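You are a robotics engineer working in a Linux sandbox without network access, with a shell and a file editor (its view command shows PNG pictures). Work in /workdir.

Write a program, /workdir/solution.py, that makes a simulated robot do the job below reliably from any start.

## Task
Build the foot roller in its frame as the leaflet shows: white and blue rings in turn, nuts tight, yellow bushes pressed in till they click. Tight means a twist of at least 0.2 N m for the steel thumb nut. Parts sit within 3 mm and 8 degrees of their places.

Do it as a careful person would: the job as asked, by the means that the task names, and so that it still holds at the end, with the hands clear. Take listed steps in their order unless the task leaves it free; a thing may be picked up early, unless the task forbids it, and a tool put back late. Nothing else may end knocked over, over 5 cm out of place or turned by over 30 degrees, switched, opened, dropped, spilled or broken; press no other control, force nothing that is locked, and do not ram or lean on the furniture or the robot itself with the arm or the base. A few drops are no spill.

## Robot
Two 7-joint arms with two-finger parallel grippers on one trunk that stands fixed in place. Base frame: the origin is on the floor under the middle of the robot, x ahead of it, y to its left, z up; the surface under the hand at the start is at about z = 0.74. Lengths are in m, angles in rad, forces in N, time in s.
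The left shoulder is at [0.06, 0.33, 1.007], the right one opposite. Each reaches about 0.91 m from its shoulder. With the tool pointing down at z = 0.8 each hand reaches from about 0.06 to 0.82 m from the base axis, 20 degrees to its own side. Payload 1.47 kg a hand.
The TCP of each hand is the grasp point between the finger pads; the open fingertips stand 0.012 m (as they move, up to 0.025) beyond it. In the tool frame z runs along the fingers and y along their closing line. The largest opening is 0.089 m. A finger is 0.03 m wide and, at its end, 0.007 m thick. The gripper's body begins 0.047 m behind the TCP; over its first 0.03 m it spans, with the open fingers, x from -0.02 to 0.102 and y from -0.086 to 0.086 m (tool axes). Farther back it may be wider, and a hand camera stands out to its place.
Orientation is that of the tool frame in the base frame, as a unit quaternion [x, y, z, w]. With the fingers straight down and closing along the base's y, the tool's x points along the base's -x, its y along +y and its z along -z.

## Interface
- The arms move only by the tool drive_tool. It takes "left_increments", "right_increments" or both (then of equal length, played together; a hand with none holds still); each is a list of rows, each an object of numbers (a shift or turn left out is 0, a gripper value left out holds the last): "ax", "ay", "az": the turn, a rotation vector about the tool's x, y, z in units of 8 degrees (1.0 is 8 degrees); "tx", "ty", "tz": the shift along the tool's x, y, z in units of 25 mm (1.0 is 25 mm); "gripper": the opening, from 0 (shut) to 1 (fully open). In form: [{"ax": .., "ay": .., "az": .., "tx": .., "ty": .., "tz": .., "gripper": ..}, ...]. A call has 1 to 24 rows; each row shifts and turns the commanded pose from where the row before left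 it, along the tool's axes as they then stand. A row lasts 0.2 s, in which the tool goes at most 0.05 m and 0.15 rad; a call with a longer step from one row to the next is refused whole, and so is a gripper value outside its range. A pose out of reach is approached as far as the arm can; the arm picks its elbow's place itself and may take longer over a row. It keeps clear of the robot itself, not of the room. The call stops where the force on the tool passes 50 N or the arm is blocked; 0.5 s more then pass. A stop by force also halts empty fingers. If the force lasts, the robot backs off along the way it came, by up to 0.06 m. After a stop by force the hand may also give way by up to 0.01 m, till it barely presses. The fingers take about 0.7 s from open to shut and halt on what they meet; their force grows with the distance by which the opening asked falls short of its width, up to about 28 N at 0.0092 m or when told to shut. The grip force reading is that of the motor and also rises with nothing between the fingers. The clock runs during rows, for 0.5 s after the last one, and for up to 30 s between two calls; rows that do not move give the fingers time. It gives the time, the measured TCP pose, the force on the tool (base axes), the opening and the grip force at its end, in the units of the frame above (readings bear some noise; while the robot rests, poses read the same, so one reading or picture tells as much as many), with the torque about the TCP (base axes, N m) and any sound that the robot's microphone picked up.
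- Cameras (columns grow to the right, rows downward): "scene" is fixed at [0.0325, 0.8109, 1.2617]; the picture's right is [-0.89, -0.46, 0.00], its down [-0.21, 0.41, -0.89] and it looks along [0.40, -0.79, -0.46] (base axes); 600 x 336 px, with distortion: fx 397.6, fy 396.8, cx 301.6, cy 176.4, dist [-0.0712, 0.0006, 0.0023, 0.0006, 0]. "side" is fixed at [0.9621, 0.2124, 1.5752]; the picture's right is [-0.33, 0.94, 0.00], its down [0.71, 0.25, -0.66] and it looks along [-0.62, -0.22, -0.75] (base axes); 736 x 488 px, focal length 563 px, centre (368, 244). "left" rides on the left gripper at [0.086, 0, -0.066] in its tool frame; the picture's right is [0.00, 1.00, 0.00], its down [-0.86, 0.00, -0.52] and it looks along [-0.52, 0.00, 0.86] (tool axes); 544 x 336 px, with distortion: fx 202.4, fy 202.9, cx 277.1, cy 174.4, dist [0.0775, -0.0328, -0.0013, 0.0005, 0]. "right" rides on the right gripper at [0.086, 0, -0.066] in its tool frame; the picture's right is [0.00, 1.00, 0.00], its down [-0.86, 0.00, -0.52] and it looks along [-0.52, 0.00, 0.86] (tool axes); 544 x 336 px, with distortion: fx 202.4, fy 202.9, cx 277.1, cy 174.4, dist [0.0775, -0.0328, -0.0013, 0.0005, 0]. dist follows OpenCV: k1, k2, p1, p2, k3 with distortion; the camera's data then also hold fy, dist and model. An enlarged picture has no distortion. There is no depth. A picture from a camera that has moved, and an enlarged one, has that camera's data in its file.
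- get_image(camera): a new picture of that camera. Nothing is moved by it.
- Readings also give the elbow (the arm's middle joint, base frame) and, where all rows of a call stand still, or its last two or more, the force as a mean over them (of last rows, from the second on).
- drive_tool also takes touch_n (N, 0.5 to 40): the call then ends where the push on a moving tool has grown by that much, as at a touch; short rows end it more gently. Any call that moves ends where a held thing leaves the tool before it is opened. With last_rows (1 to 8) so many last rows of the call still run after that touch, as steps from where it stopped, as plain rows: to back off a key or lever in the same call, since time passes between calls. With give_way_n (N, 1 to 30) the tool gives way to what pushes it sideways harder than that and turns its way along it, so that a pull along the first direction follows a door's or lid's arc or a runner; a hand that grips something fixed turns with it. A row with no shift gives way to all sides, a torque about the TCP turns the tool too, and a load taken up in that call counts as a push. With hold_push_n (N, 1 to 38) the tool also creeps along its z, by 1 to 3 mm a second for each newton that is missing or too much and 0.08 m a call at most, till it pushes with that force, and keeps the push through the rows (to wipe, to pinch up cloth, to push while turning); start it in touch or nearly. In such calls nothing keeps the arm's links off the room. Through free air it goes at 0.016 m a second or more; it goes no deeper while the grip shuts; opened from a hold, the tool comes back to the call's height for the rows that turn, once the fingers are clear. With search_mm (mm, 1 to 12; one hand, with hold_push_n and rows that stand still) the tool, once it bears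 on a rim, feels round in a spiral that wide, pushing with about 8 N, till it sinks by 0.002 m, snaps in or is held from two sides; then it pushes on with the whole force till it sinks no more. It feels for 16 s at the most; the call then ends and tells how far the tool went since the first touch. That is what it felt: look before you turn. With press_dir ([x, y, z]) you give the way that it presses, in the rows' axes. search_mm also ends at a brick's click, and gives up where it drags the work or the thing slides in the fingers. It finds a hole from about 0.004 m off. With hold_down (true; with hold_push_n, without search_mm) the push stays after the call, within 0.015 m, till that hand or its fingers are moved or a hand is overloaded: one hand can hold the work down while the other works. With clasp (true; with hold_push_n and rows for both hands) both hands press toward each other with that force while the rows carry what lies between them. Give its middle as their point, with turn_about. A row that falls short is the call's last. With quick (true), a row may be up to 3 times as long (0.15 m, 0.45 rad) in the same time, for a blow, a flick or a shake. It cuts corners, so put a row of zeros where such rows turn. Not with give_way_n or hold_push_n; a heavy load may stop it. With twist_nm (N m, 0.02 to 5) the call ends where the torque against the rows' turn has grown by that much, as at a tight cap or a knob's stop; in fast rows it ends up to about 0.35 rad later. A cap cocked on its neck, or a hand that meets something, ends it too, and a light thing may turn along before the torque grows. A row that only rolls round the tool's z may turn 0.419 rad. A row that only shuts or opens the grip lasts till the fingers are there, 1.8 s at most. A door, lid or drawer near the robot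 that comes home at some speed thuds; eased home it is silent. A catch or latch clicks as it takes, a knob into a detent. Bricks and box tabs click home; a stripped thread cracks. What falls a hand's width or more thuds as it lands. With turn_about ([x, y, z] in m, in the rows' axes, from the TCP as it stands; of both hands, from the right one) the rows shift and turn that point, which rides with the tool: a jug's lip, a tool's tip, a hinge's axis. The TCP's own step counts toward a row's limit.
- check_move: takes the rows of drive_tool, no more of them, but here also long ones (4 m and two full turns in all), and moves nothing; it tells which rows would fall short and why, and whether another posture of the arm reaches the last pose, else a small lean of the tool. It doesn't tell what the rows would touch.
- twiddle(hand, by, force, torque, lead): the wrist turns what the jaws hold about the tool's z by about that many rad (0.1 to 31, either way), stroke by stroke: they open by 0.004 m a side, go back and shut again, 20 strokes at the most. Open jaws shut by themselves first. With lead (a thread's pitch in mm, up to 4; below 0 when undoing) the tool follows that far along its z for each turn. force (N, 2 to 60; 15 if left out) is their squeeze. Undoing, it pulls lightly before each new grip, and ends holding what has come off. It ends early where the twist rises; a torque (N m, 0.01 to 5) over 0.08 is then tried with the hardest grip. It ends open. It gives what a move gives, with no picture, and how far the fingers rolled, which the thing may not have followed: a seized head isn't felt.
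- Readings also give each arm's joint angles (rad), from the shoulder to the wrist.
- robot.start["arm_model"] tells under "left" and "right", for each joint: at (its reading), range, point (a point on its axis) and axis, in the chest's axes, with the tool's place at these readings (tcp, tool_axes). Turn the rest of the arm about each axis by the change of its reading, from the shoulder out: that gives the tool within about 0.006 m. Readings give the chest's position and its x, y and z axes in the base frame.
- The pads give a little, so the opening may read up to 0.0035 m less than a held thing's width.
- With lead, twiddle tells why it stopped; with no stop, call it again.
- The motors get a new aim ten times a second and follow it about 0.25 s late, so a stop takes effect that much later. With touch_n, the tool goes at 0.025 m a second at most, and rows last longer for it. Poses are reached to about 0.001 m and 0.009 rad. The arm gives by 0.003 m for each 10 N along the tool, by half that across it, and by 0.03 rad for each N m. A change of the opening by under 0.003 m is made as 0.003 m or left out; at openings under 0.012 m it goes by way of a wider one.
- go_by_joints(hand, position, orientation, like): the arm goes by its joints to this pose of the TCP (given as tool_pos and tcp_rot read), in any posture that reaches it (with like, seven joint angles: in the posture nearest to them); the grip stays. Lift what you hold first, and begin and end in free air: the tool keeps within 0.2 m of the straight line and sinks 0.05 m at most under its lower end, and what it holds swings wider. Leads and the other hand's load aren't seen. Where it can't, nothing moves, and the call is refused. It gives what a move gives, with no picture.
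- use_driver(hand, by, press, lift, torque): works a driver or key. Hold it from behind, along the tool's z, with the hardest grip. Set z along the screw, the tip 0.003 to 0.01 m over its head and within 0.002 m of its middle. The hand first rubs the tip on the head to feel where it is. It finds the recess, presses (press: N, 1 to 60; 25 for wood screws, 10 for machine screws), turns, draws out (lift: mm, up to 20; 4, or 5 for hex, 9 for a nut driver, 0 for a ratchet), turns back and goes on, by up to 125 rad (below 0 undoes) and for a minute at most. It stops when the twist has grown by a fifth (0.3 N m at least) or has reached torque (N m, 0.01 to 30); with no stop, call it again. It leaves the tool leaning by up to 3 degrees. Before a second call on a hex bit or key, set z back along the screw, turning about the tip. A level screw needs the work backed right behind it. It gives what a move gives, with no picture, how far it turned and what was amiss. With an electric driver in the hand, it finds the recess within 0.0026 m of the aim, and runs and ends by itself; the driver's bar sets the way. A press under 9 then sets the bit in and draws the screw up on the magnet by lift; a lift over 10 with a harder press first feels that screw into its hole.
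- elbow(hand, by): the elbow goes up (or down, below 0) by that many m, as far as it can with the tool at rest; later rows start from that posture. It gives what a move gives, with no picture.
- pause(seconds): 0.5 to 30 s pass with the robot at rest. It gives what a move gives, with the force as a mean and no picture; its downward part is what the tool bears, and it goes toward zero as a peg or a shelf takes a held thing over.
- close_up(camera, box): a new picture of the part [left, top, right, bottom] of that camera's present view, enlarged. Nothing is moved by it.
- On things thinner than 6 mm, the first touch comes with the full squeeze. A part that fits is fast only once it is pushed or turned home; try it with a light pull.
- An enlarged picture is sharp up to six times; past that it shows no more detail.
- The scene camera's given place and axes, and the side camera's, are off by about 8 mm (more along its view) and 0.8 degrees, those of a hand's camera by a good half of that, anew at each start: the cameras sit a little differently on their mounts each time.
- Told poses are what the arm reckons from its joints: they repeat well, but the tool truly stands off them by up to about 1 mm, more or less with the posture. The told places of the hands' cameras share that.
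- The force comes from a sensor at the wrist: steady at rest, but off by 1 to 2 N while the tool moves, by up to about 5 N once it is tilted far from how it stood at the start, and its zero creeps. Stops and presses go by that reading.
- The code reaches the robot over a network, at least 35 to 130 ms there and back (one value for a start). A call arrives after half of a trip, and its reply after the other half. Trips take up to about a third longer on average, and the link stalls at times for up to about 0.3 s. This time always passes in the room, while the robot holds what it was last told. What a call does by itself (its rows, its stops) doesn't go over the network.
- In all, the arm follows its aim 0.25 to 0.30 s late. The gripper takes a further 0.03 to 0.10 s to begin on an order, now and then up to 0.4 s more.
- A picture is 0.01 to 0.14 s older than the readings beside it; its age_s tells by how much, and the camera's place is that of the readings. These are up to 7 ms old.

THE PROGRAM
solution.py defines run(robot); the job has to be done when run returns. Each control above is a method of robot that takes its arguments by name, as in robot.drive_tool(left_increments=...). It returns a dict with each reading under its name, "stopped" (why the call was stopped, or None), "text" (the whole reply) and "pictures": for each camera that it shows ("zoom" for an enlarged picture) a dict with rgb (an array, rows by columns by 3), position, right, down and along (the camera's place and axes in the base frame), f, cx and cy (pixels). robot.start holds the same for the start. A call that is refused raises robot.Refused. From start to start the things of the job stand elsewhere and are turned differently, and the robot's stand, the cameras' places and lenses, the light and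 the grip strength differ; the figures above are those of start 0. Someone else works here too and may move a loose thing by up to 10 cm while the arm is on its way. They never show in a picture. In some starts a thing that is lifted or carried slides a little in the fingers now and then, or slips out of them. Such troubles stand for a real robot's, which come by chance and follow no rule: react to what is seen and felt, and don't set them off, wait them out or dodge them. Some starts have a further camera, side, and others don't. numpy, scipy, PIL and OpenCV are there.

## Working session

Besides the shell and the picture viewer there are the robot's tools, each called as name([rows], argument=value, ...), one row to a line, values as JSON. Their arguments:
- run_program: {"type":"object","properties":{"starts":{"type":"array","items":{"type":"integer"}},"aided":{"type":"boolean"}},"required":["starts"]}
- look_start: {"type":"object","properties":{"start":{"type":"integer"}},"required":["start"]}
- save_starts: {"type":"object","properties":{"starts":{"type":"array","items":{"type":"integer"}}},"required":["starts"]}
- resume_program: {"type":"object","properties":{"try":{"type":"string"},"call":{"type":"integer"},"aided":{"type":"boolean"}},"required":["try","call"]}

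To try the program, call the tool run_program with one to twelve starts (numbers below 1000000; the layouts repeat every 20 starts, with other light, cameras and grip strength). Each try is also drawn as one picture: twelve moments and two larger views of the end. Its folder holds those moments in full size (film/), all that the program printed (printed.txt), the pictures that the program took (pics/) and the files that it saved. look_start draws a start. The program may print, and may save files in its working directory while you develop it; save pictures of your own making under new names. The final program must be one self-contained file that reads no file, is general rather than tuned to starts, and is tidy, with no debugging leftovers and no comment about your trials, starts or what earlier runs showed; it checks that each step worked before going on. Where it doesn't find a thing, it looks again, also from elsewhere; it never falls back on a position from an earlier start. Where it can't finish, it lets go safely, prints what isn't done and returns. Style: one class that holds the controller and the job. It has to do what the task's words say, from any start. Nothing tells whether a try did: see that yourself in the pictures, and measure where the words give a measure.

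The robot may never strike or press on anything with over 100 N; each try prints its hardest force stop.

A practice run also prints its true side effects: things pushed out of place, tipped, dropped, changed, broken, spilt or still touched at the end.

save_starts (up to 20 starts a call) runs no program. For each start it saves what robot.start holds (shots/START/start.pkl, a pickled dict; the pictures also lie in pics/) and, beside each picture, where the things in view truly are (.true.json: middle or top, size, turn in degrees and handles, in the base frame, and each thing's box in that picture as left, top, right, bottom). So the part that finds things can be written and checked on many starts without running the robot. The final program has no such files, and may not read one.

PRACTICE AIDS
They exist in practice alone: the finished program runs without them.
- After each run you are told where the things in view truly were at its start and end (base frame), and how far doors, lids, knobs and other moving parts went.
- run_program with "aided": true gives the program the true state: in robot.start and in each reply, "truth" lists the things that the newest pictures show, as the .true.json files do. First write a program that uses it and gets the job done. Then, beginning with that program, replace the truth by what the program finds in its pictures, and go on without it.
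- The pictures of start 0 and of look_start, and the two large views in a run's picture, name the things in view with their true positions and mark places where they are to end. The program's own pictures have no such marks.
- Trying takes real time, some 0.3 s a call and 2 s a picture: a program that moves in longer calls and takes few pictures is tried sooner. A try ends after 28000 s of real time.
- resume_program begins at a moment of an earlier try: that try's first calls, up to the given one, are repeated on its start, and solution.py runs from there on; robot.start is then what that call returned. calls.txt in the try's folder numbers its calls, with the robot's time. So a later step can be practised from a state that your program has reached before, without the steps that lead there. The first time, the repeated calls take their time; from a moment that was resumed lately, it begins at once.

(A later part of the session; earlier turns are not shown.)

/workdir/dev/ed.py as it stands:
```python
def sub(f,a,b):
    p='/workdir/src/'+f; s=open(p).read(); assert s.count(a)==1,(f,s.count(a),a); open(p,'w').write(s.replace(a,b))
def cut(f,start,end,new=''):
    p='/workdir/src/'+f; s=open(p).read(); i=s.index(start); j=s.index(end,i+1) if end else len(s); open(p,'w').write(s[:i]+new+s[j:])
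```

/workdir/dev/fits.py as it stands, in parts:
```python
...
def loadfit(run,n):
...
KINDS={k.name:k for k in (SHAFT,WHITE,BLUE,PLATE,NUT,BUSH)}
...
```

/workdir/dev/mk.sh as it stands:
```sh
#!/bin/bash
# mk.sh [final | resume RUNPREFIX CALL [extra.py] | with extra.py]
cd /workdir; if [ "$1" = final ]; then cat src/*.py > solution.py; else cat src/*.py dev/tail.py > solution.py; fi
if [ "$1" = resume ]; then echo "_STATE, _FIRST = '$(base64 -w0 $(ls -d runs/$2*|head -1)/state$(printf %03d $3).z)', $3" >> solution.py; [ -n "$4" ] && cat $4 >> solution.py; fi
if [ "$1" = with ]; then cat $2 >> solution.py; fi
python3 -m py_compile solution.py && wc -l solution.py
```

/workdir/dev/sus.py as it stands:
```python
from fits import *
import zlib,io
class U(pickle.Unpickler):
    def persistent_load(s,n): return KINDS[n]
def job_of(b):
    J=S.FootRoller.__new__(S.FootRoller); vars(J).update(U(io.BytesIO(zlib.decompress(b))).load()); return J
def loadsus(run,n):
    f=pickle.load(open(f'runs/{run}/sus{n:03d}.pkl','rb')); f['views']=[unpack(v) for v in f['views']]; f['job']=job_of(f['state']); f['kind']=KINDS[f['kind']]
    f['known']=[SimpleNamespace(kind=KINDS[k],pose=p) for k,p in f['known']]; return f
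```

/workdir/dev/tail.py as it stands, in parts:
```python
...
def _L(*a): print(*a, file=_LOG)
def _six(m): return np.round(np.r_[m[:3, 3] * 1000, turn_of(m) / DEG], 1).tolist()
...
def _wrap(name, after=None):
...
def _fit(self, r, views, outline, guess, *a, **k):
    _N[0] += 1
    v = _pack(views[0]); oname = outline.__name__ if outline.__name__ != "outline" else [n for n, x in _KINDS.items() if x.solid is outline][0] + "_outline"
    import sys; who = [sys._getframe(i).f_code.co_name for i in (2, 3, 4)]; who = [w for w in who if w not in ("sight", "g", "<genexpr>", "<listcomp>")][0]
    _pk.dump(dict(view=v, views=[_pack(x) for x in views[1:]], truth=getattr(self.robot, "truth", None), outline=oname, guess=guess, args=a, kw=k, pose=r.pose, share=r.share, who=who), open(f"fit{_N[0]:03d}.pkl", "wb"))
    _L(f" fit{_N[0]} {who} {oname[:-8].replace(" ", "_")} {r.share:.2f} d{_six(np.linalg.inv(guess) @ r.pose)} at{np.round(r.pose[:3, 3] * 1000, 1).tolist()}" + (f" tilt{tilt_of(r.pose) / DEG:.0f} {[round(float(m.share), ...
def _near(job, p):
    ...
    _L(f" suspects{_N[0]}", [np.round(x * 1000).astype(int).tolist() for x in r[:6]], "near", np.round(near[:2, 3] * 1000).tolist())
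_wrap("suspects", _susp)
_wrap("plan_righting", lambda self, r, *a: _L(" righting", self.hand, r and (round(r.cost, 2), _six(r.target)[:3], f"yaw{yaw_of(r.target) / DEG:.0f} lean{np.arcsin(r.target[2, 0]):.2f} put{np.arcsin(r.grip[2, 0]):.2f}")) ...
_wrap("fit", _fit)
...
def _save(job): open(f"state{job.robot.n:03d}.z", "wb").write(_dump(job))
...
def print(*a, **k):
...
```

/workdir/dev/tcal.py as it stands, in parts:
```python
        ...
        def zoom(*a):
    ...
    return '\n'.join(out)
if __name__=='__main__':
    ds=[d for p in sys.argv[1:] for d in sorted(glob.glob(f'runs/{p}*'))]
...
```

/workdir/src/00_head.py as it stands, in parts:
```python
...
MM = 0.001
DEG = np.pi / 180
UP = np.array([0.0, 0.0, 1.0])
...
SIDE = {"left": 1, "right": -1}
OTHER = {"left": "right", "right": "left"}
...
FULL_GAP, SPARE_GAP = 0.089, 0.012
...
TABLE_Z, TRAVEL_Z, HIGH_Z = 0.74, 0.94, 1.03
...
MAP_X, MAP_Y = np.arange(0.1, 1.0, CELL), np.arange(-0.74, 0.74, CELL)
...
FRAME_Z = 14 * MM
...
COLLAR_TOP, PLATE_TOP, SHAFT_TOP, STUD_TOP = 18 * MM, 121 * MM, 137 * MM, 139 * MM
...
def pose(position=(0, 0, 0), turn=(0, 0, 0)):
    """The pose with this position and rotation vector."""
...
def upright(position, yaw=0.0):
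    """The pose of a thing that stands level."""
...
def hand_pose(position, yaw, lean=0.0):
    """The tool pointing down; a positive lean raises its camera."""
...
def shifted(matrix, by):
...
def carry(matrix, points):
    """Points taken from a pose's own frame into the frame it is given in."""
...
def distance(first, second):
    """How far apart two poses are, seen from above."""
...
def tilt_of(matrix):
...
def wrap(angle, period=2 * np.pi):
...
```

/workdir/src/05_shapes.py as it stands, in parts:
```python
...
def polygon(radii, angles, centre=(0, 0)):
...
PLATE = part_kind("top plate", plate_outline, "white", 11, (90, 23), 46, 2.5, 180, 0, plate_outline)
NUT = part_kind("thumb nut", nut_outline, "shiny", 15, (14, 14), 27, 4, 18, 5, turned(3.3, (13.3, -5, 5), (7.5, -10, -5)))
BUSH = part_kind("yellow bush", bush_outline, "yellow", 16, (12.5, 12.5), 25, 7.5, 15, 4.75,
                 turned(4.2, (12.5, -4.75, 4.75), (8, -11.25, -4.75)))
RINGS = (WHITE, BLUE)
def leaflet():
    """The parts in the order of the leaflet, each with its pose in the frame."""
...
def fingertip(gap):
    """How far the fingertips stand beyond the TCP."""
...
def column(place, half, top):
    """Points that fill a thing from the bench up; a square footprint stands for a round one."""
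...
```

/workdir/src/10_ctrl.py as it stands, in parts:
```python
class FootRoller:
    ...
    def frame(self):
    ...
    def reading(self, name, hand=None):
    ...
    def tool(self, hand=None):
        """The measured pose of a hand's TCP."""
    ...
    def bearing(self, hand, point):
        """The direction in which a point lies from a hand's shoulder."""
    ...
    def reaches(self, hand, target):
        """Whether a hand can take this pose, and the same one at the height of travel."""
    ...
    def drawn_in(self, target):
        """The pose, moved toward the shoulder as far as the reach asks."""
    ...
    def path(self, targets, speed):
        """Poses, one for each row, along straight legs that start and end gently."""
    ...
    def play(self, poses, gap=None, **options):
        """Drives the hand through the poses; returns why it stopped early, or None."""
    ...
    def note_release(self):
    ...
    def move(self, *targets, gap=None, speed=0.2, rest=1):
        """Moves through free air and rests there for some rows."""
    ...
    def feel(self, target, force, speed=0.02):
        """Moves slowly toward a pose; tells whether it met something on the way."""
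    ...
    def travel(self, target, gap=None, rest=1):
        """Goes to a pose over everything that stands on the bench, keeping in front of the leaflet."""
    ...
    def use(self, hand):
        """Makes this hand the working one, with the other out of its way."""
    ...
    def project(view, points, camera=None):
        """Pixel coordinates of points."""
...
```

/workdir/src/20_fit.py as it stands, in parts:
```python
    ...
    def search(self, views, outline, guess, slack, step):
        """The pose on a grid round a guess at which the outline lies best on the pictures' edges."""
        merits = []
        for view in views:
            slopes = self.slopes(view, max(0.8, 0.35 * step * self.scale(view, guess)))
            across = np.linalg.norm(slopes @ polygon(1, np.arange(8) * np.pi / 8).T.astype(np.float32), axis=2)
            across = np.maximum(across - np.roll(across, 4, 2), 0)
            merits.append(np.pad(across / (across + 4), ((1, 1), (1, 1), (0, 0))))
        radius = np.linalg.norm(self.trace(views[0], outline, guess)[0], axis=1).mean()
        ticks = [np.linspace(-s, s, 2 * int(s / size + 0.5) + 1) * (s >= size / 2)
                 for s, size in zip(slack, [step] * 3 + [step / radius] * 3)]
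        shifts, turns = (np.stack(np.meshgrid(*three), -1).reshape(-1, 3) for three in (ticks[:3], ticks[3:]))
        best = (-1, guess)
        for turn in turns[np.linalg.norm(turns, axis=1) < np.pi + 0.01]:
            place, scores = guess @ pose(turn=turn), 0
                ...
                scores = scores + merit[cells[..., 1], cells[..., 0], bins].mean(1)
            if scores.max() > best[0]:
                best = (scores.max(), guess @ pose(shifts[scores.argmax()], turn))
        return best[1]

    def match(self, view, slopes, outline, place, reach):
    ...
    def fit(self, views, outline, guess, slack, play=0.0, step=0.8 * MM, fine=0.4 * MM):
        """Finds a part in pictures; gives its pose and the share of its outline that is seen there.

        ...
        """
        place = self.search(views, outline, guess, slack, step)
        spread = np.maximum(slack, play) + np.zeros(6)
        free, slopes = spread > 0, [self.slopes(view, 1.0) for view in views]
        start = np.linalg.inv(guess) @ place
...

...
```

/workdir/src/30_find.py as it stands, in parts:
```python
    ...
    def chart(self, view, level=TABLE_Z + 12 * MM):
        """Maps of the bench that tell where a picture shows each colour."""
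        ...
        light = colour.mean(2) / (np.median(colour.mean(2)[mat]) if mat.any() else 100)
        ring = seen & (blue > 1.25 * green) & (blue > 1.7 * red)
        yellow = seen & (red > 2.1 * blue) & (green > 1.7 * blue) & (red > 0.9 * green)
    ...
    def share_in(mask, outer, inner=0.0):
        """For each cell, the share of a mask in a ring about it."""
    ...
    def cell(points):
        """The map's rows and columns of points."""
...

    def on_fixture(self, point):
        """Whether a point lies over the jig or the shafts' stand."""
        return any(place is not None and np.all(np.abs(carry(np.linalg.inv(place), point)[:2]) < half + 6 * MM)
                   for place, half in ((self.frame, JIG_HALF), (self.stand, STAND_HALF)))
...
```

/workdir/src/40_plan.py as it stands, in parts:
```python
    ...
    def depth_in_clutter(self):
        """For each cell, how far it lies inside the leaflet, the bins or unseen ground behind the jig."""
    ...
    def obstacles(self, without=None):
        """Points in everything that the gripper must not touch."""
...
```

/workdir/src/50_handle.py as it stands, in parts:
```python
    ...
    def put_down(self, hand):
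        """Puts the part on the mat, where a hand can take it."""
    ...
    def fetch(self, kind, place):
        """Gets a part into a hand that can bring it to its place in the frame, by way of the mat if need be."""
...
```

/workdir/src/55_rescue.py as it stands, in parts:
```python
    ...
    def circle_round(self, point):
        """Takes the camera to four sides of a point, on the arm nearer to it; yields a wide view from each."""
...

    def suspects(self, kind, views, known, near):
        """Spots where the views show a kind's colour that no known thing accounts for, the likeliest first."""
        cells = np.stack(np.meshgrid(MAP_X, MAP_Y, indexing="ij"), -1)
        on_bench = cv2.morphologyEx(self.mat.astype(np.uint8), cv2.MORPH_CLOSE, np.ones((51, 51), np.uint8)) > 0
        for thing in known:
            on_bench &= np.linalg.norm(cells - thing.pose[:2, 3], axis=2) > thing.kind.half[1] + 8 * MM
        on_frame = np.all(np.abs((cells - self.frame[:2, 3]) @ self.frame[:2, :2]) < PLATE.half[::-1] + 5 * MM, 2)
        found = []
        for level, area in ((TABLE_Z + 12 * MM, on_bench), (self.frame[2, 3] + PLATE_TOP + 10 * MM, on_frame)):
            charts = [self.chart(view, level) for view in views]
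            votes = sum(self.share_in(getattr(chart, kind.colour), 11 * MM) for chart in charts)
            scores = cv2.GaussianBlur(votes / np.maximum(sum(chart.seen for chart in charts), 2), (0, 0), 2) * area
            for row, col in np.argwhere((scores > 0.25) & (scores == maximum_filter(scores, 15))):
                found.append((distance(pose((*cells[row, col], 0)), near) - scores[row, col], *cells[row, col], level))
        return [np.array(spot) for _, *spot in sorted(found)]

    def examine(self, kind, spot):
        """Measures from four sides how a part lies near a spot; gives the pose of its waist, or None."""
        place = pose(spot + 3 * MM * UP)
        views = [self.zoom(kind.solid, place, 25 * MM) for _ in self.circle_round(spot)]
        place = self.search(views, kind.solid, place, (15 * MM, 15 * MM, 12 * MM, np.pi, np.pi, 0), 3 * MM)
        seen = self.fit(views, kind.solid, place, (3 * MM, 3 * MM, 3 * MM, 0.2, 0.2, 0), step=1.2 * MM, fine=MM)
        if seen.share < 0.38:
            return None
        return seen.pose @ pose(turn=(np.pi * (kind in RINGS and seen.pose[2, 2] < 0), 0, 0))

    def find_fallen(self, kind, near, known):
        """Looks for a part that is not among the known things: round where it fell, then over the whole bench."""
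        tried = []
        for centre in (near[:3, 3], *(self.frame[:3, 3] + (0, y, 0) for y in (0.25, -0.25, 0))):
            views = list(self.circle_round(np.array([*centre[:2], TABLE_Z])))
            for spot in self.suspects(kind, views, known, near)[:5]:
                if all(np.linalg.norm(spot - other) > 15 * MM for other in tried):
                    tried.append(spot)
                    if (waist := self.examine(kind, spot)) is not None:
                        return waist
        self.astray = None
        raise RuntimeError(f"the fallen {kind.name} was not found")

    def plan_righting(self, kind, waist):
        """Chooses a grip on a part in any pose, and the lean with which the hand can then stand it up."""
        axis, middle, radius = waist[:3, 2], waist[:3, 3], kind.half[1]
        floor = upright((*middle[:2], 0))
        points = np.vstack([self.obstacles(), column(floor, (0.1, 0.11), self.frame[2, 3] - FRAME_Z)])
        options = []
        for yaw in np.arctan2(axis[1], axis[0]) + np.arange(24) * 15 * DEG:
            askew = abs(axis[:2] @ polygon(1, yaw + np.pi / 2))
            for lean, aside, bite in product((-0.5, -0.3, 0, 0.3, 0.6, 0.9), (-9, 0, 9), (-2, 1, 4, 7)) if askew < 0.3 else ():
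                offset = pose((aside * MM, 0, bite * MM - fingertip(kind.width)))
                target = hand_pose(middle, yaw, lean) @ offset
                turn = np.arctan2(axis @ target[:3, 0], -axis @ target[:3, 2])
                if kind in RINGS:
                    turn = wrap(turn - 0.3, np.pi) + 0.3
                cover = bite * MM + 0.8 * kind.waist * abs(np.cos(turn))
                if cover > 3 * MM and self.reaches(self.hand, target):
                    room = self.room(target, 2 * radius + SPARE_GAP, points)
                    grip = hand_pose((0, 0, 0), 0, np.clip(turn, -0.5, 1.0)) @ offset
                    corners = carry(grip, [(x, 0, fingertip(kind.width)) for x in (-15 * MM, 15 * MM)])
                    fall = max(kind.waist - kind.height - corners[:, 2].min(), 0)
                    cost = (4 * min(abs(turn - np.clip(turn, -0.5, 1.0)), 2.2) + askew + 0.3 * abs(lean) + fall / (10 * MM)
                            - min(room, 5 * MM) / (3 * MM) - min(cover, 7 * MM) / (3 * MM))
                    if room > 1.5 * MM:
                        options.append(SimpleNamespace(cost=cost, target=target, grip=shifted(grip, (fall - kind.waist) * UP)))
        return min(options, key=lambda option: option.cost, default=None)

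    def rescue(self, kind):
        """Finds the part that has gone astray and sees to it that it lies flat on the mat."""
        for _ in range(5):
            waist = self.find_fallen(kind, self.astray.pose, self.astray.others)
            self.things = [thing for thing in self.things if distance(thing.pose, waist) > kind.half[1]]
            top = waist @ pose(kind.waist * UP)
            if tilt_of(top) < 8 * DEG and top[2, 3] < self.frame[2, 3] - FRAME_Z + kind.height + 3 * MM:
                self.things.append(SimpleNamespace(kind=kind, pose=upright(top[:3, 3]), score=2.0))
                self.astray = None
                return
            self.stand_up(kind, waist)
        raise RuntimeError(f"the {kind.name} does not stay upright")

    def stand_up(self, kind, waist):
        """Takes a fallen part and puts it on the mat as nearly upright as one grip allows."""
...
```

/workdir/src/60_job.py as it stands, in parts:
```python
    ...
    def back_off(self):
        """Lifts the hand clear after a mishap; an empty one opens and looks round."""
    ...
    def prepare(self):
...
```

View /workdir/dev/t1.png

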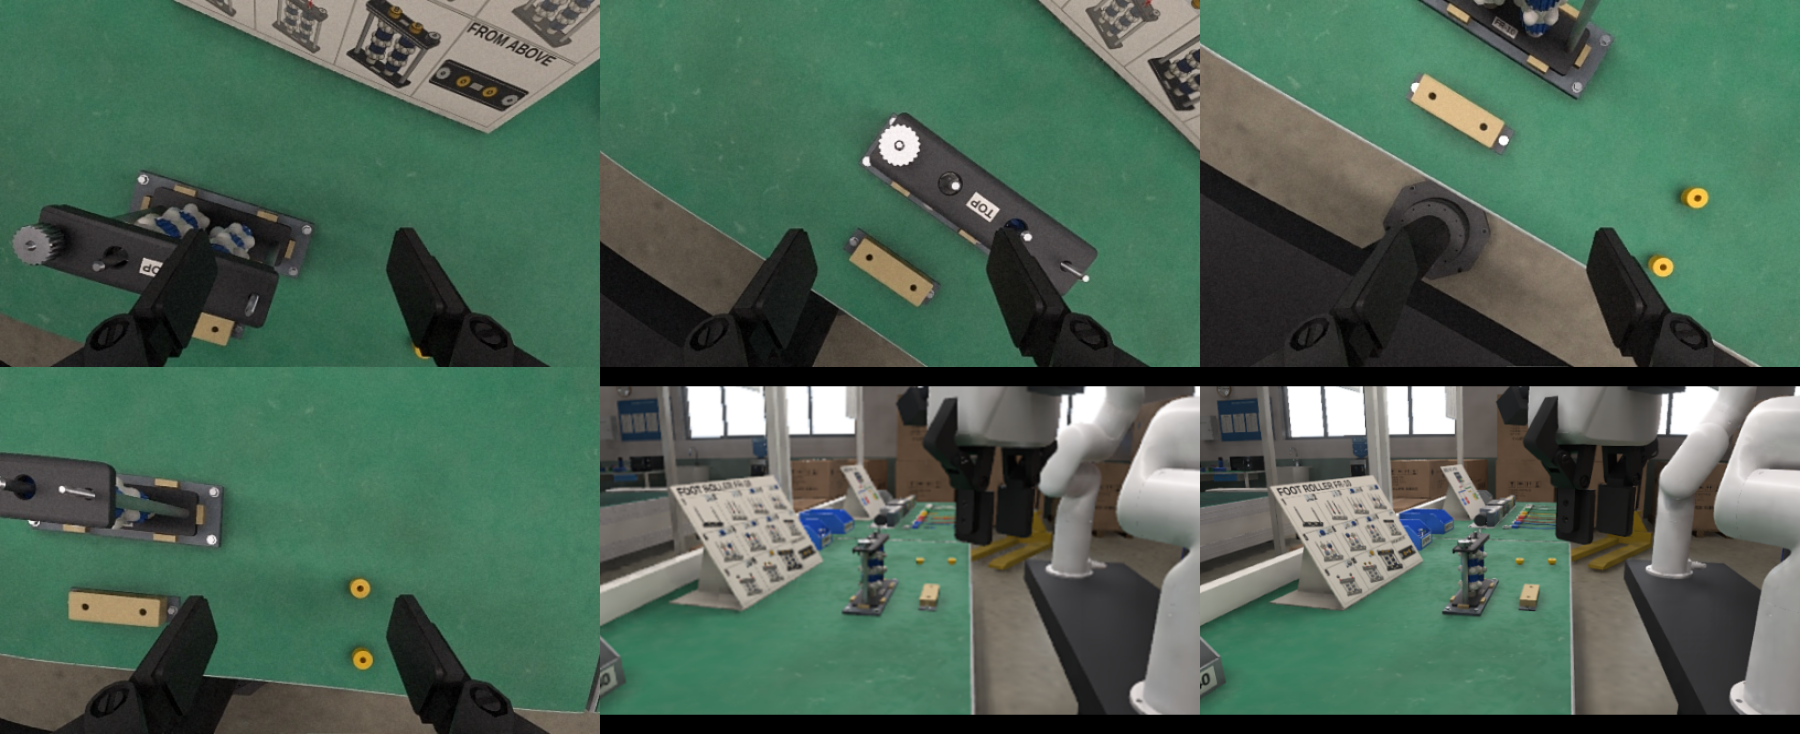

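```bash
cd /workdir && cat > /tmp/a.py <<'EOF'
import sys; sys.path.insert(0,'/workdir/dev')
from sus import *
rows=[]
for run,n in (('020_start3',123),('020_start13',121),('020_start10',110)):
    f=loadsus(run,n); J=f['job']
    charts=[J.chart(v,TABLE_Z+10*MM) for v in f['views']]
    seen=sum(c.seen for c in charts)
    a=sum(c.shiny for c in charts)/np.maximum(seen,2); b=sum(c.seen&~c.mat&~c.tan for c in charts)/np.maximum(seen,2)
    clut=J.depth_in_clutter()
    r,c=J.cell(J.frame[:3,3]); sl=(slice(r-110,r+130),slice(c-150,c+150))
    rows.append(np.hstack([cv2.resize((x[sl]*255).clip(0,255).astype(np.uint8),None,fx=1.7,fy=1.7) for x in (a,b,J.mat*0.5+(clut>0)*1.0)]))
cv2.imwrite('dev/t1.png',np.vstack(rows))
EOF
python3 /tmp/a.py
```

```text
(no output)
```

View /workdir/dev/t1.png

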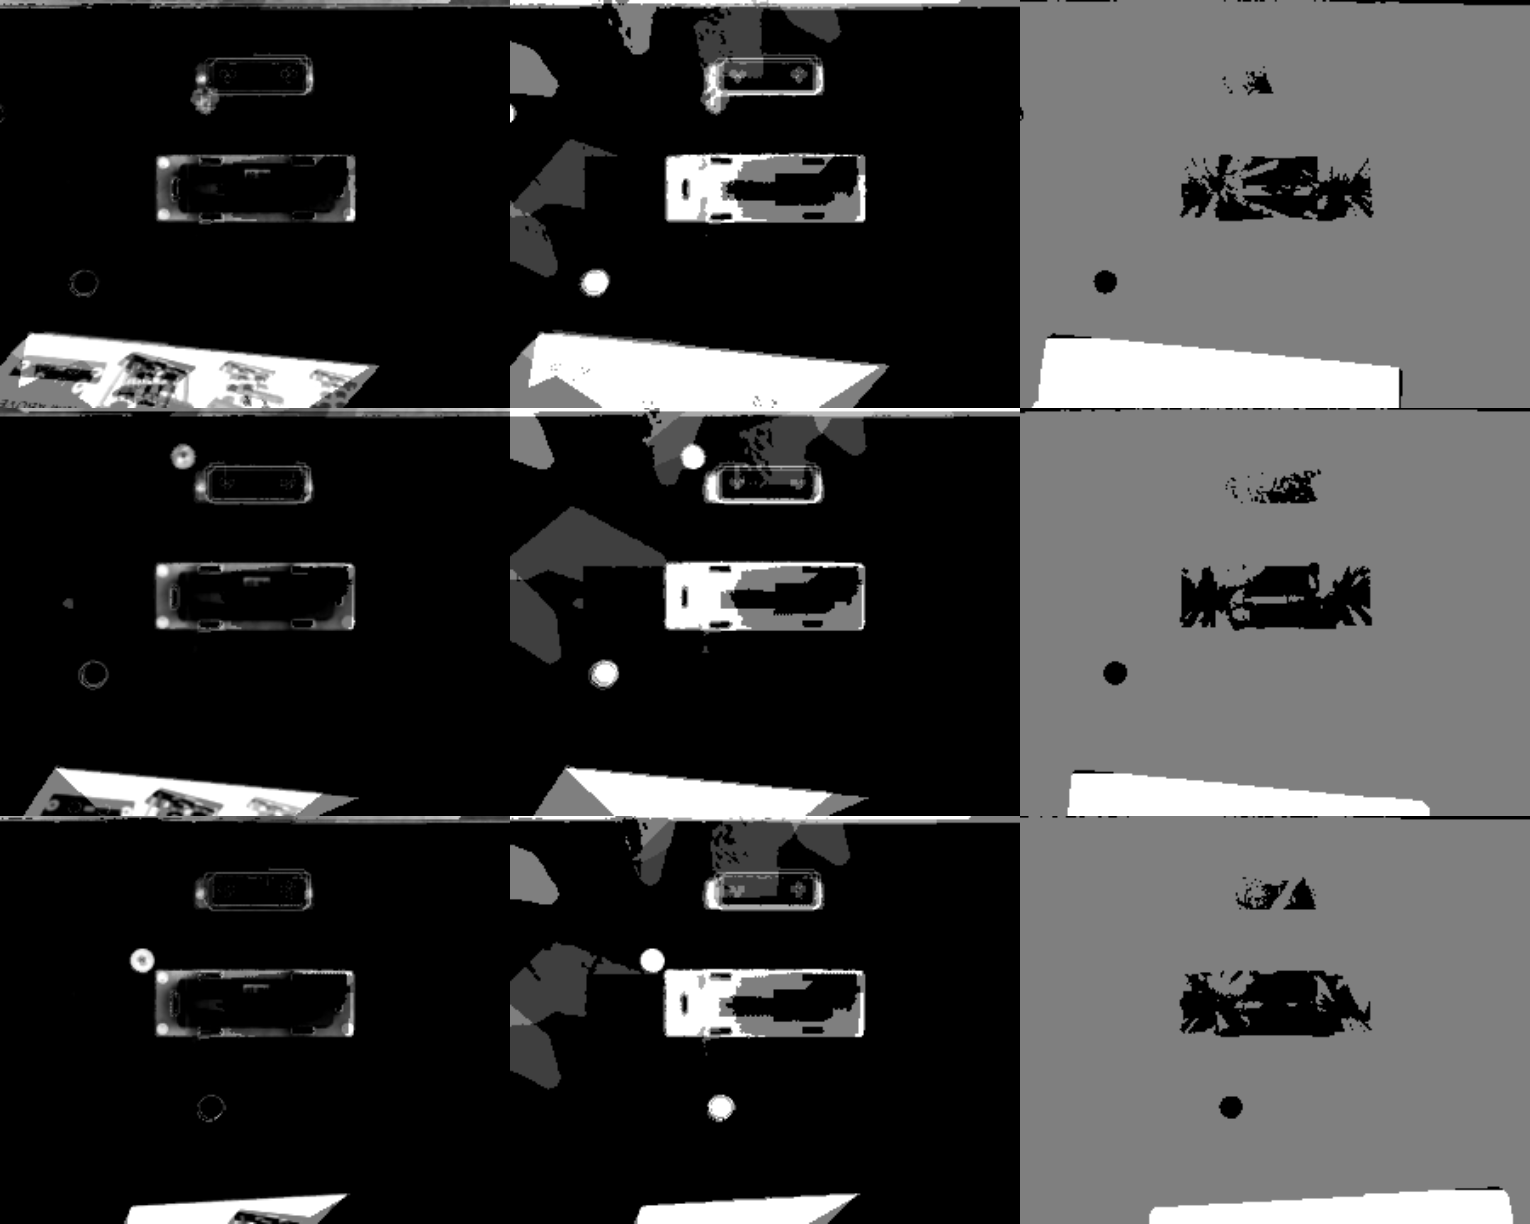

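```bash
cd /workdir && cat > /tmp/e.py <<'EOF'
import sys; sys.path.insert(0,'/workdir/dev')
from ed import *
sub('20_fit.py','''        """The pose on a grid round a guess at which the outline lies best on the pictures' edges."""''','''        """Poses on a grid round a guess, one for each turn; first that whose outline lies best on the pictures' edges."""''')
sub('20_fit.py','''        best = (-1, guess)
''','''        found = []
''')
sub('20_fit.py','''            if scores.max() > best[0]:
                best = (scores.max(), guess @ pose(shifts[scores.argmax()], turn))
        return best[1]
''','''            found.append((-scores.max(), len(found), guess @ pose(shifts[scores.argmax()], turn)))
        return [place for *_, place in sorted(found)]
''')
sub('20_fit.py','place = self.search(views, outline, guess, slack, step)\n','place = self.search(views, outline, guess, slack, step)[0]\n')
cut('55_rescue.py','    def suspects(','    def find_fallen(','''    def suspects(self, kind, views, known, near):
        """Spots where the views show a kind's colour that no known thing accounts for, the likeliest first."""
        cells = np.stack(np.meshgrid(MAP_X, MAP_Y, indexing="ij"), -1)
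        bench = cv2.morphologyEx(self.mat.astype(np.uint8), cv2.MORPH_CLOSE, np.ones((51, 51), np.uint8)) > 0
        on_bench = self.share_in(bench & (self.depth_in_clutter() == 0), 8 * MM) > 0.99
        for thing in known:
            on_bench &= np.linalg.norm(cells - thing.pose[:2, 3], axis=2) > thing.kind.half[1] + 3 * MM
        on_frame = np.all(np.abs((cells - self.frame[:2, 3]) @ self.frame[:2, :2]) < PLATE.half[::-1] + 5 * MM, 2)
        found = []
        for level, area in ((TABLE_Z + 12 * MM, on_bench), (self.frame[2, 3] + PLATE_TOP + 10 * MM, on_frame)):
            charts = [self.chart(view, level) for view in views]
            votes = sum(getattr(chart, kind.colour) for chart in charts) / np.maximum(sum(chart.seen for chart in charts), 2)
            scores = cv2.GaussianBlur(self.share_in(votes * area, 11 * MM), (0, 0), 2)
            for row, col in np.argwhere((scores > 0.2) & (scores == maximum_filter(scores, 15))):
                spot = (*cells[row, col], level)
                found.append((distance(pose(spot), near) + 0.3 * self.on_fixture(spot) - scores[row, col], spot))
        return [np.array(spot) for _, spot in sorted(found)]

    def clearance(self, kind, waist):
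        """How far the lowest point of a part in any pose stands over the bench."""
        underside = kind.solid(carry(np.linalg.inv(waist), waist[:3, 3] - UP))
        return carry(waist, underside[:, :3])[:, 2].min() - self.frame[2, 3] + FRAME_Z

    def examine(self, kind, spot):
        """Measures from four sides how a part lies near a spot; gives the pose of its waist, or None."""
        guess = pose(spot + 3 * MM * UP)
        views = [self.zoom(kind.solid, guess, 25 * MM) for _ in self.circle_round(spot)]
        places = self.search(views, kind.solid, guess, (15 * MM, 15 * MM, 12 * MM, np.pi, np.pi, 0), 3 * MM)
        by_tilt = {round(tilt_of(place) / 0.8): place for place in places[::-1] if self.clearance(kind, place) > -5 * MM}
        fits = [self.fit(views, kind.solid, place, (3 * MM, 3 * MM, 3 * MM, 0.2, 0.2, 0), step=1.2 * MM, fine=MM)
                for place in by_tilt.values()]
        best = max((seen for seen in fits if self.clearance(kind, seen.pose) > -2 * MM), key=lambda seen: seen.share, default=None)
        if best is None or best.share < 0.38:
            return None
        return best.pose @ pose(turn=(np.pi * (kind in RINGS and best.pose[2, 2] < 0), 0, 0))

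''')
EOF
python3 /tmp/e.py; cat > dev/tex.py <<'EOF'
# replay examine on saved views:  tex.py run:n ...
from sus import *
from multiprocessing import Pool
def one(a):
    run,n=a.split(':'); n=int(n); f=loadfit(run,n); kind=KINDS[f['outline'][:-8]]
    sus=[int(x[-7:-4]) for x in glob.glob(f'runs/{run}/sus*.pkl')]; J=loadsus(run,max(x for x in sus if x<n))['job']
    it=iter(f['views']); J.zoom=lambda *a:next(it); J.circle_round=lambda p:range(4); fit=J.fit; log=[]
    def f2(*a,**k):
        r=fit(*a,**k); log.append(f"{r.share:.2f}/t{tilt_of(r.pose)/DEG:.0f}/c{J.clearance(kind,r.pose)*1000:.1f}/n{sum(len(m.points) for m in r.sets)}"); return r
    J.fit=f2; v=f['views']
    # the spot that the views were aimed at
    spot=f['guess'][:3,3].copy(); spot[2]=0.752 if spot[2]<0.8 else 0.885
    t=time.process_time(); r=J.examine(kind,spot)
    tr=[(x['tilt'],np.round(np.array(x['centre'])*1000).tolist()) for x in f['truth'] or [] if np.linalg.norm(np.array(x['centre'])-spot)<0.03 and kind.name.split()[0] in x['name']]
    return f"{a} {kind.name[:5]} t{time.process_time()-t:.0f} {sorted(log,reverse=True)[:3]} -> {None if r is None else (round(tilt_of(r)/DEG),np.round(r[:3,3]*1000,1).tolist())} {tr}"
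if __name__=='__main__':
    with Pool(2) as p:
        for s in p.imap(one,sys.argv[1:]): print(s.replace("'",""))
EOF
cat > /tmp/a.py <<'EOF'
import sys; sys.path.insert(0,'/workdir/dev')
from sus import *
for run,n in (('020_start3',123),('020_start13',121),('020_start10',110),('020_start1',140),('020_start1',31),('020_start1',83)):
    f=loadsus(run,n); print(run,f['kind'].name,[np.round(s*1000).astype(int).tolist() for s in f['job'].suspects(f['kind'],f['views'],f['known'],f['near'])])
EOF
python3 /tmp/a.py; python3 dev/tex.py 020_start10:111 020_start13:110 020_start1:141 020_start1:143 020_start1:144 020_start3:124 020_start13:127 020_start1:32
```

```text
020_start3 thumb nut [[402, 40, 752], [280, 190, 752], [476, -4, 752], [276, -132, 752], [534, -6, 752], [798, -238, 752], [800, -240, 752], [284, 20, 752], [512, 96, 885], [532, 208, 752], [470, 68, 752], [540, 68, 752], [376, 162, 752], [488, -534, 752]]
020_start13 thumb nut [[392, -84, 752], [526, -106, 752], [330, 96, 752], [306, 84, 752], [584, -106, 752], [332, -52, 752], [820, -266, 752], [910, -318, 752], [304, -32, 752], [330, -122, 752], [252, 14, 752], [558, -74, 886], [562, -6, 886], [428, -64, 752], [520, -32, 752], [582, 106, 752], [590, -36, 752], [428, 60, 752], [522, 108, 752], [444, -638, 752], [390, -638, 752]]
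020_start10 thumb nut [[456, -84, 752], [476, -56, 752], [274, 118, 752], [534, -56, 752], [284, -34, 752], [278, -102, 752], [264, 60, 752], [514, 44, 885], [534, 156, 752], [470, 22, 752], [378, -14, 752], [836, -110, 752], [474, 158, 752], [378, 112, 752], [468, -590, 752], [412, -590, 752], [388, -590, 752], [364, -590, 752]]
020_start1 thumb nut [[526, -156, 752], [324, 206, 752], [310, 166, 752], [328, -32, 752], [584, -156, 752], [324, 4, 752], [280, 208, 752], [310, 48, 752], [330, -160, 752], [890, -408, 752], [332, -394, 752], [556, -124, 886], [330, -426, 752], [522, -58, 752], [428, -114, 752], [582, 56, 752], [562, -48, 886], [222, 64, 752], [518, 32, 752], [520, 54, 752]]
020_start1 blue ring [[730, -18, 752], [546, -118, 886], [574, -126, 886]]
020_start1 blue ring [[628, -52, 752]]
020_start10:111 thumb t21 [0.76/t177/c-1.2/n336, 0.74/t178/c-0.9/n333, 0.59/t7/c-4.4/n166] -> (177, [454.6, -83.9, 744.8]) [(180, [454.0, -83.0, 747.0])]
020_start13:110 thumb t18 [0.64/t3/c-0.8/n173, 0.63/t4/c-0.9/n165, 0.31/t75/c-4.8/n113] -> (3, [690.8, 8.7, 748.7]) []
020_start1:141 thumb t20 [0.33/t25/c-3.0/n79, 0.32/t155/c-9.3/n155, 0.32/t150/c-9.6/n159] -> None []
020_start1:143 thumb t19 [0.45/t176/c21.5/n200, 0.41/t121/c5.5/n164, 0.40/t92/c1.1/n134] -> (176, [809.1, -156.7, 768.2]) []
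020_start1:144 thumb t21 [0.51/t118/c3.5/n201, 0.50/t158/c14.4/n217, 0.48/t60/c9.6/n166] -> (118, [804.4, -167.0, 758.5]) []
020_start3:124 thumb t18 [0.64/t96/c-0.8/n149, 0.36/t60/c9.4/n128, 0.30/t175/c24.1/n135] -> (96, [704.9, -119.7, 753.2]) []
020_start13:127 thumb t21 [0.36/t90/c-4.5/n102, 0.36/t4/c0.3/n89, 0.35/t154/c-7.8/n157] -> None []
020_start1:32 blue  t30 [0.51/t174/c-1.8/n227, 0.48/t8/c-2.4/n203, 0.48/t174/c-1.7/n227] -> (6, [728.4, -19.9, 750.0]) []
```

```bash
cd /workdir && cat > /tmp/a.py <<'EOF'
import sys; sys.path.insert(0,'/workdir/dev')
from sus import *
rows=[]
for run,n in (('020_start3',123),('020_start13',121),('020_start1',140)):
    f=loadsus(run,n); J=f['job']; clut=J.depth_in_clutter()
    rows.append(((J.mat*0.5+(clut>0)*0.25)*255).astype(np.uint8))
for run in ('019_start12','019_start8','019_start5'):
    fs=sorted(glob.glob(f'runs/{run}/state*.z'))
    J=job_of(open(fs[1],'rb').read()); rows.append(((J.mat*0.5+(J.depth_in_clutter()>0)*0.25)*255).astype(np.uint8))
cv2.imwrite('dev/t1.png',np.hstack([np.vstack(rows[:3]),np.vstack(rows[3:])]))
EOF
python3 /tmp/a.py
```

```text
(no output)
```

View /workdir/dev/t1.png

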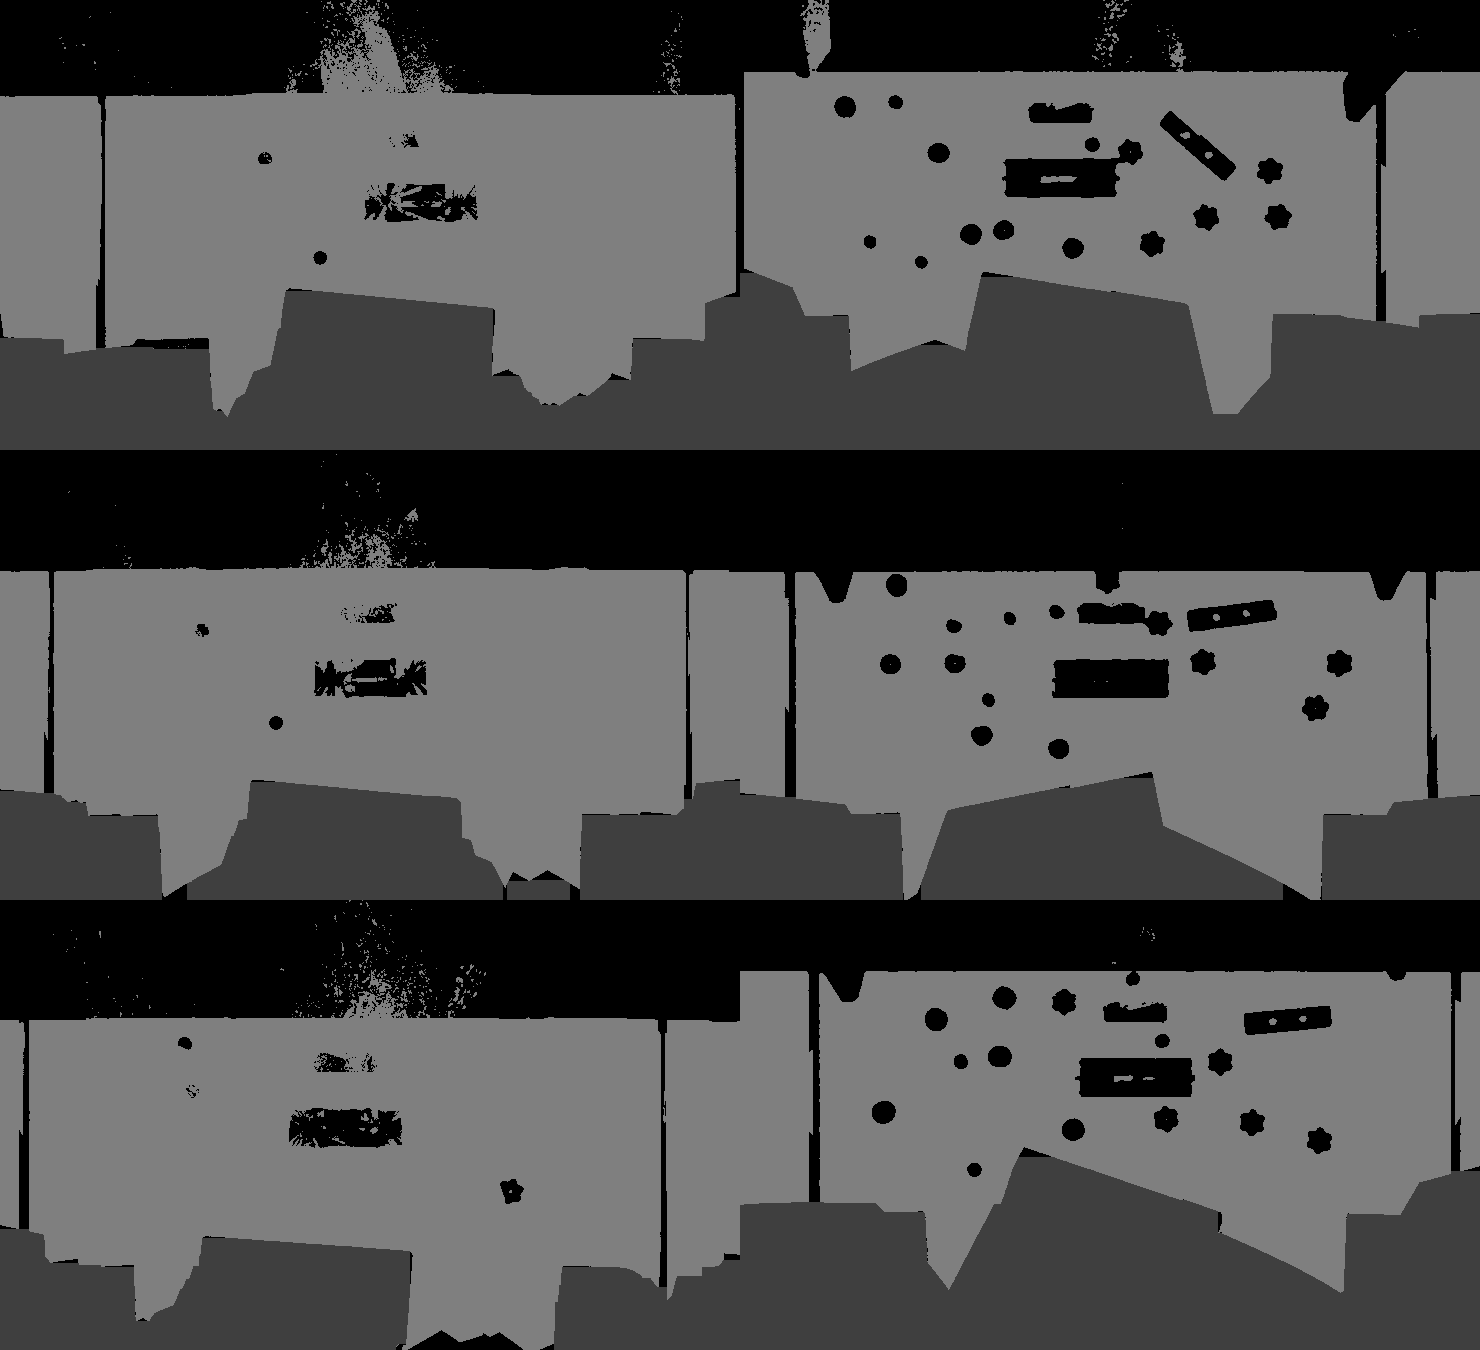

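```bash
cd /workdir && cat > /tmp/a.py <<'EOF'
import sys; sys.path.insert(0,'/workdir/dev')
from sus import *
for run in ('020_start3','020_start13','020_start1','020_start0','020_start10'):
    a=[];b=[]
    for p in sorted(glob.glob(f'runs/{run}/sus*.pkl'))[:8]:
        f=loadsus(run,int(p[-7:-4])); J=f['job']
        for v in f['views']:
            c=J.chart(v); spots=np.stack(np.meshgrid(MAP_X,MAP_Y,[TABLE_Z+0.012],indexing='ij'),-1)[:,:,0]
            col=cv2.remap(cv2.GaussianBlur(v.rgb.astype(np.float32),(0,0),0.6)+4,J.project(v,spots).astype(np.float32),None,cv2.INTER_LINEAR).mean(2)
            light=col/np.median(col[c.mat]); off=(MAP_X[:,None]<J.frame[0,3]-0.225)&c.mat
            a.append(light[off]); b.append(light[c.mat&~off])
    a=np.concatenate(a); b=np.concatenate(b); print(run,len(a),np.percentile(a,[5,50,95,99.5]) if len(a) else '',np.percentile(b,[0.5,1,2,5,10,50]),np.histogram(b,np.arange(0,1.01,0.1))[0])
EOF
python3 /tmp/a.py
```

```text
020_start3 1810 [0.132 0.238 0.328 0.355] [0.295 0.45  0.652 0.817 0.883 1.   ] [    43    404   7656   5058   4674   7442  11862  29364 124197 574124]
020_start13 572 [0.067 0.284 0.338 0.35 ] [0.396 0.582 0.722 0.844 0.901 1.   ] [   101    110   2368   5813   3916   5457  11417  27153 106195 662608]
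020_start1 441 [0.077 0.207 0.268 0.314] [0.328 0.498 0.682 0.821 0.88  1.   ] [   137    962   5533   4634   4857   6870  11918  32114 148183 585537]
020_start0 3550 [0.114 0.233 0.267 0.282] [0.315 0.523 0.662 0.796 0.854 1.   ] [    91   1774   4068   2435   3085   6855  13246  33746 185015 375265]
020_start10 878 [0.084 0.239 0.338 0.376] [0.315 0.456 0.682 0.83  0.888 1.   ] [   102    339   4555   5765   3770   4828   8128  22195 101585 485097]
```

```bash
cd /workdir && cat > /tmp/e.py <<'EOF'
import sys; sys.path.insert(0,'/workdir/dev')
from ed import *
sub('30_find.py','''        ring = seen & (blue > 1.25''','''        mat &= light > 0.45
        ring = seen & (blue > 1.25''')
sub('30_find.py','''    def on_fixture(self, point):
        """Whether a point lies over the jig or the shafts' stand."""
        return any(place is not None and np.all(np.abs(carry(np.linalg.inv(place), point)[:2]) < half + 6 * MM)''','''    def on_fixture(self, point, margin=6 * MM):
        """Whether a point lies over the jig or the shafts' stand."""
        return any(place is not None and np.all(np.abs(carry(np.linalg.inv(place), point)[:2]) < half + margin)''')
s=open('/workdir/src/55_rescue.py').read()
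s=s[:s.index('    def plan_righting(')]+'''    def plan_righting(self, kind, waist):
        """Chooses a grip on a part in any pose, and the lean with which the hand can then stand it up.

        Where there is no room for such a grip, it chooses one on the part's faces, to move it into the open.
        """
        axis, middle = waist[:3, 2], waist[:3, 3]
        points = np.vstack([self.obstacles(), column(pose(middle), (0.1, 0.11), self.frame[2, 3] - FRAME_Z)])
        options = []
        for yaw, lean, aside, bite in product(np.arctan2(axis[1], axis[0]) + np.arange(24) * 15 * DEG,
                                              (-0.5, -0.3, 0, 0.3, 0.6, 0.9), (-9, 0, 9), (-2, 1, 4, 7)):
            askew = abs(axis[:2] @ polygon(1, yaw + np.pi / 2))
            width = kind.height if askew > 0.97 else 2 * kind.half[1]
            offset = pose((aside * MM, 0, bite * MM - fingertip(width)))
            target = hand_pose(middle, yaw, lean) @ offset
            turn = lean if askew > 0.97 else np.arctan2(axis @ target[:3, 0], -axis @ target[:3, 2])
            if kind in RINGS:
                turn = wrap(turn - 0.3, np.pi) + 0.3
            cover = bite * MM + 0.8 * kind.waist * abs(np.cos(turn))
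            if 0.3 < askew <= 0.97 or cover < 3 * MM or not self.reaches(self.hand, target):
                continue
            room, righted = self.room(target, width + SPARE_GAP, points), np.clip(turn, -0.5, 1.0)
            grip = hand_pose((0, 0, 0), 0, righted) @ offset
            corners = carry(grip, [(x, 0, fingertip(width)) for x in (-15 * MM, 15 * MM)])
            fall = max(kind.waist - kind.height - corners[:, 2].min(), 0)
            cost = (4 * min(abs(turn - righted), 2.2) + askew + 20 * (askew > 0.97) + 0.3 * abs(lean) + fall / (10 * MM)
                    - min(room, 5 * MM) / (3 * MM) - min(cover, 7 * MM) / (3 * MM))
            if room > 1.5 * MM:
                options.append(SimpleNamespace(cost=cost, target=target, width=width, grip=shifted(grip, (fall - kind.waist) * UP)))
        return min(options, key=lambda option: option.cost, default=None)

    def rescue(self, kind):
        """Finds the part that has gone astray and sees to it that it lies flat on the open mat."""
        for _ in range(6):
            waist = self.find_fallen(kind, self.astray.pose, self.astray.others)
            self.things = [thing for thing in self.things if distance(thing.pose, waist) > kind.half[1]]
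            if tilt_of(waist) < 13 * DEG and self.clearance(kind, waist) < 3 * MM and not self.on_fixture(waist[:3, 3], kind.half[1]):
                place = upright((*waist[:2, 3], self.frame[2, 3] - FRAME_Z + kind.height))
                self.things.append(SimpleNamespace(kind=kind, pose=place, score=2.0))
                self.astray = None
                return
            self.stand_up(kind, waist)
        raise RuntimeError(f"the {kind.name} does not stay upright")

    def stand_up(self, kind, waist):
        """Takes a fallen part and puts it on the mat as nearly upright as one grip allows."""
        plan = self.plan_righting(kind, waist)
        if plan is None:
            self.use(OTHER[self.hand])
            plan = self.plan_righting(kind, waist)
        if plan is None:
            raise RuntimeError(f"there is no room to grip the fallen {kind.name}")
        self.travel(shifted(plan.target, 50 * MM * UP), plan.width + SPARE_GAP)
        if self.feel(plan.target, 5):
            self.move(shifted(self.tool(), 2 * MM * UP))
        self.grip(0)
        if not plan.width - 12 * MM < self.reading("finger_gap") < plan.width + 5 * MM:
            raise RuntimeError(f"the fingers did not close on the fallen {kind.name}")
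        self.held, self.astray = SimpleNamespace(kind=kind, pose=np.linalg.inv(plan.grip)), None
        self.move(shifted(self.aim, 35 * MM * UP), speed=0.08)
        self.put_down(self.hand)
'''
open('/workdir/src/55_rescue.py','w').write(s)
EOF
python3 /tmp/e.py
cat > dev/x4.py <<'EOF'
_ORDER = [NUT, BUSH, BUSH, NUT, NUT, BUSH]
def _PRE(job):
    rng = np.random.default_rng(int(job.robot.start["pictures"]["left"]["rgb"].sum()) % 100000 + len(job.fitted))
    if not job.frames: job.prepare()
    for kind in _ORDER:
        _save(job); _L("ADD", 0, kind.name, 0, "call", job.robot.n)
        try:
            part = [p for p in leaflet() if p.kind is kind][int(rng.integers(2))]
            job.fetch(kind, part.pose)
            spot = job.frame[:3, 3] + (rng.uniform(-0.08, 0.08), SIDE[job.hand] * rng.uniform(0.1, 0.25), 0)
            end = hand_pose((*spot[:2], TRAVEL_Z), job.bearing(job.hand, spot) + np.pi, rng.uniform(-0.3, 0.8))
            job.travel(job.drawn_in(end), rest=0)
            job.play(job.path([job.drawn_in(shifted(end, (0, -SIDE[job.hand] * 0.05, 0)))], 0.1), gap=kind.width + 0.02)
            job.note_release()
        except RuntimeError as e: print(e); job.astray = None; job.held = None
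        for attempt in range(2):
            if not job.astray: break
            try:
                job.back_off(); job.rescue(kind); _L("RESCUED")
            except RuntimeError as e: print(e)
        job.astray = None
    job.fitted = leaflet()
EOF
sed -i 's/if len(views) > 1 else ""))/if len(views) > 1 else ""))/' dev/tail.py
python3 - <<'EOF'
s=open('/workdir/dev/tail.py').read()
s=s.replace('''_wrap("suspects", _susp)''','''_wrap("suspects", _susp)
_wrap("examine", lambda self, r, kind, spot: _L(" examined", kind.name, np.round(spot * 1000).tolist(), r is not None and (round(tilt_of(r) / DEG), _six(r)[:3], round(self.clearance(kind, r) * 1000, 1), _near(self, r))))''')
s=s.replace('("sight", "g", "<genexpr>", "<listcomp>")','("sight", "g", "<genexpr>", "<listcomp>")')
open('/workdir/dev/tail.py','w').write(s)
EOF
dev/mk.sh with dev/x4.py
```

```text
1416 solution.py
```

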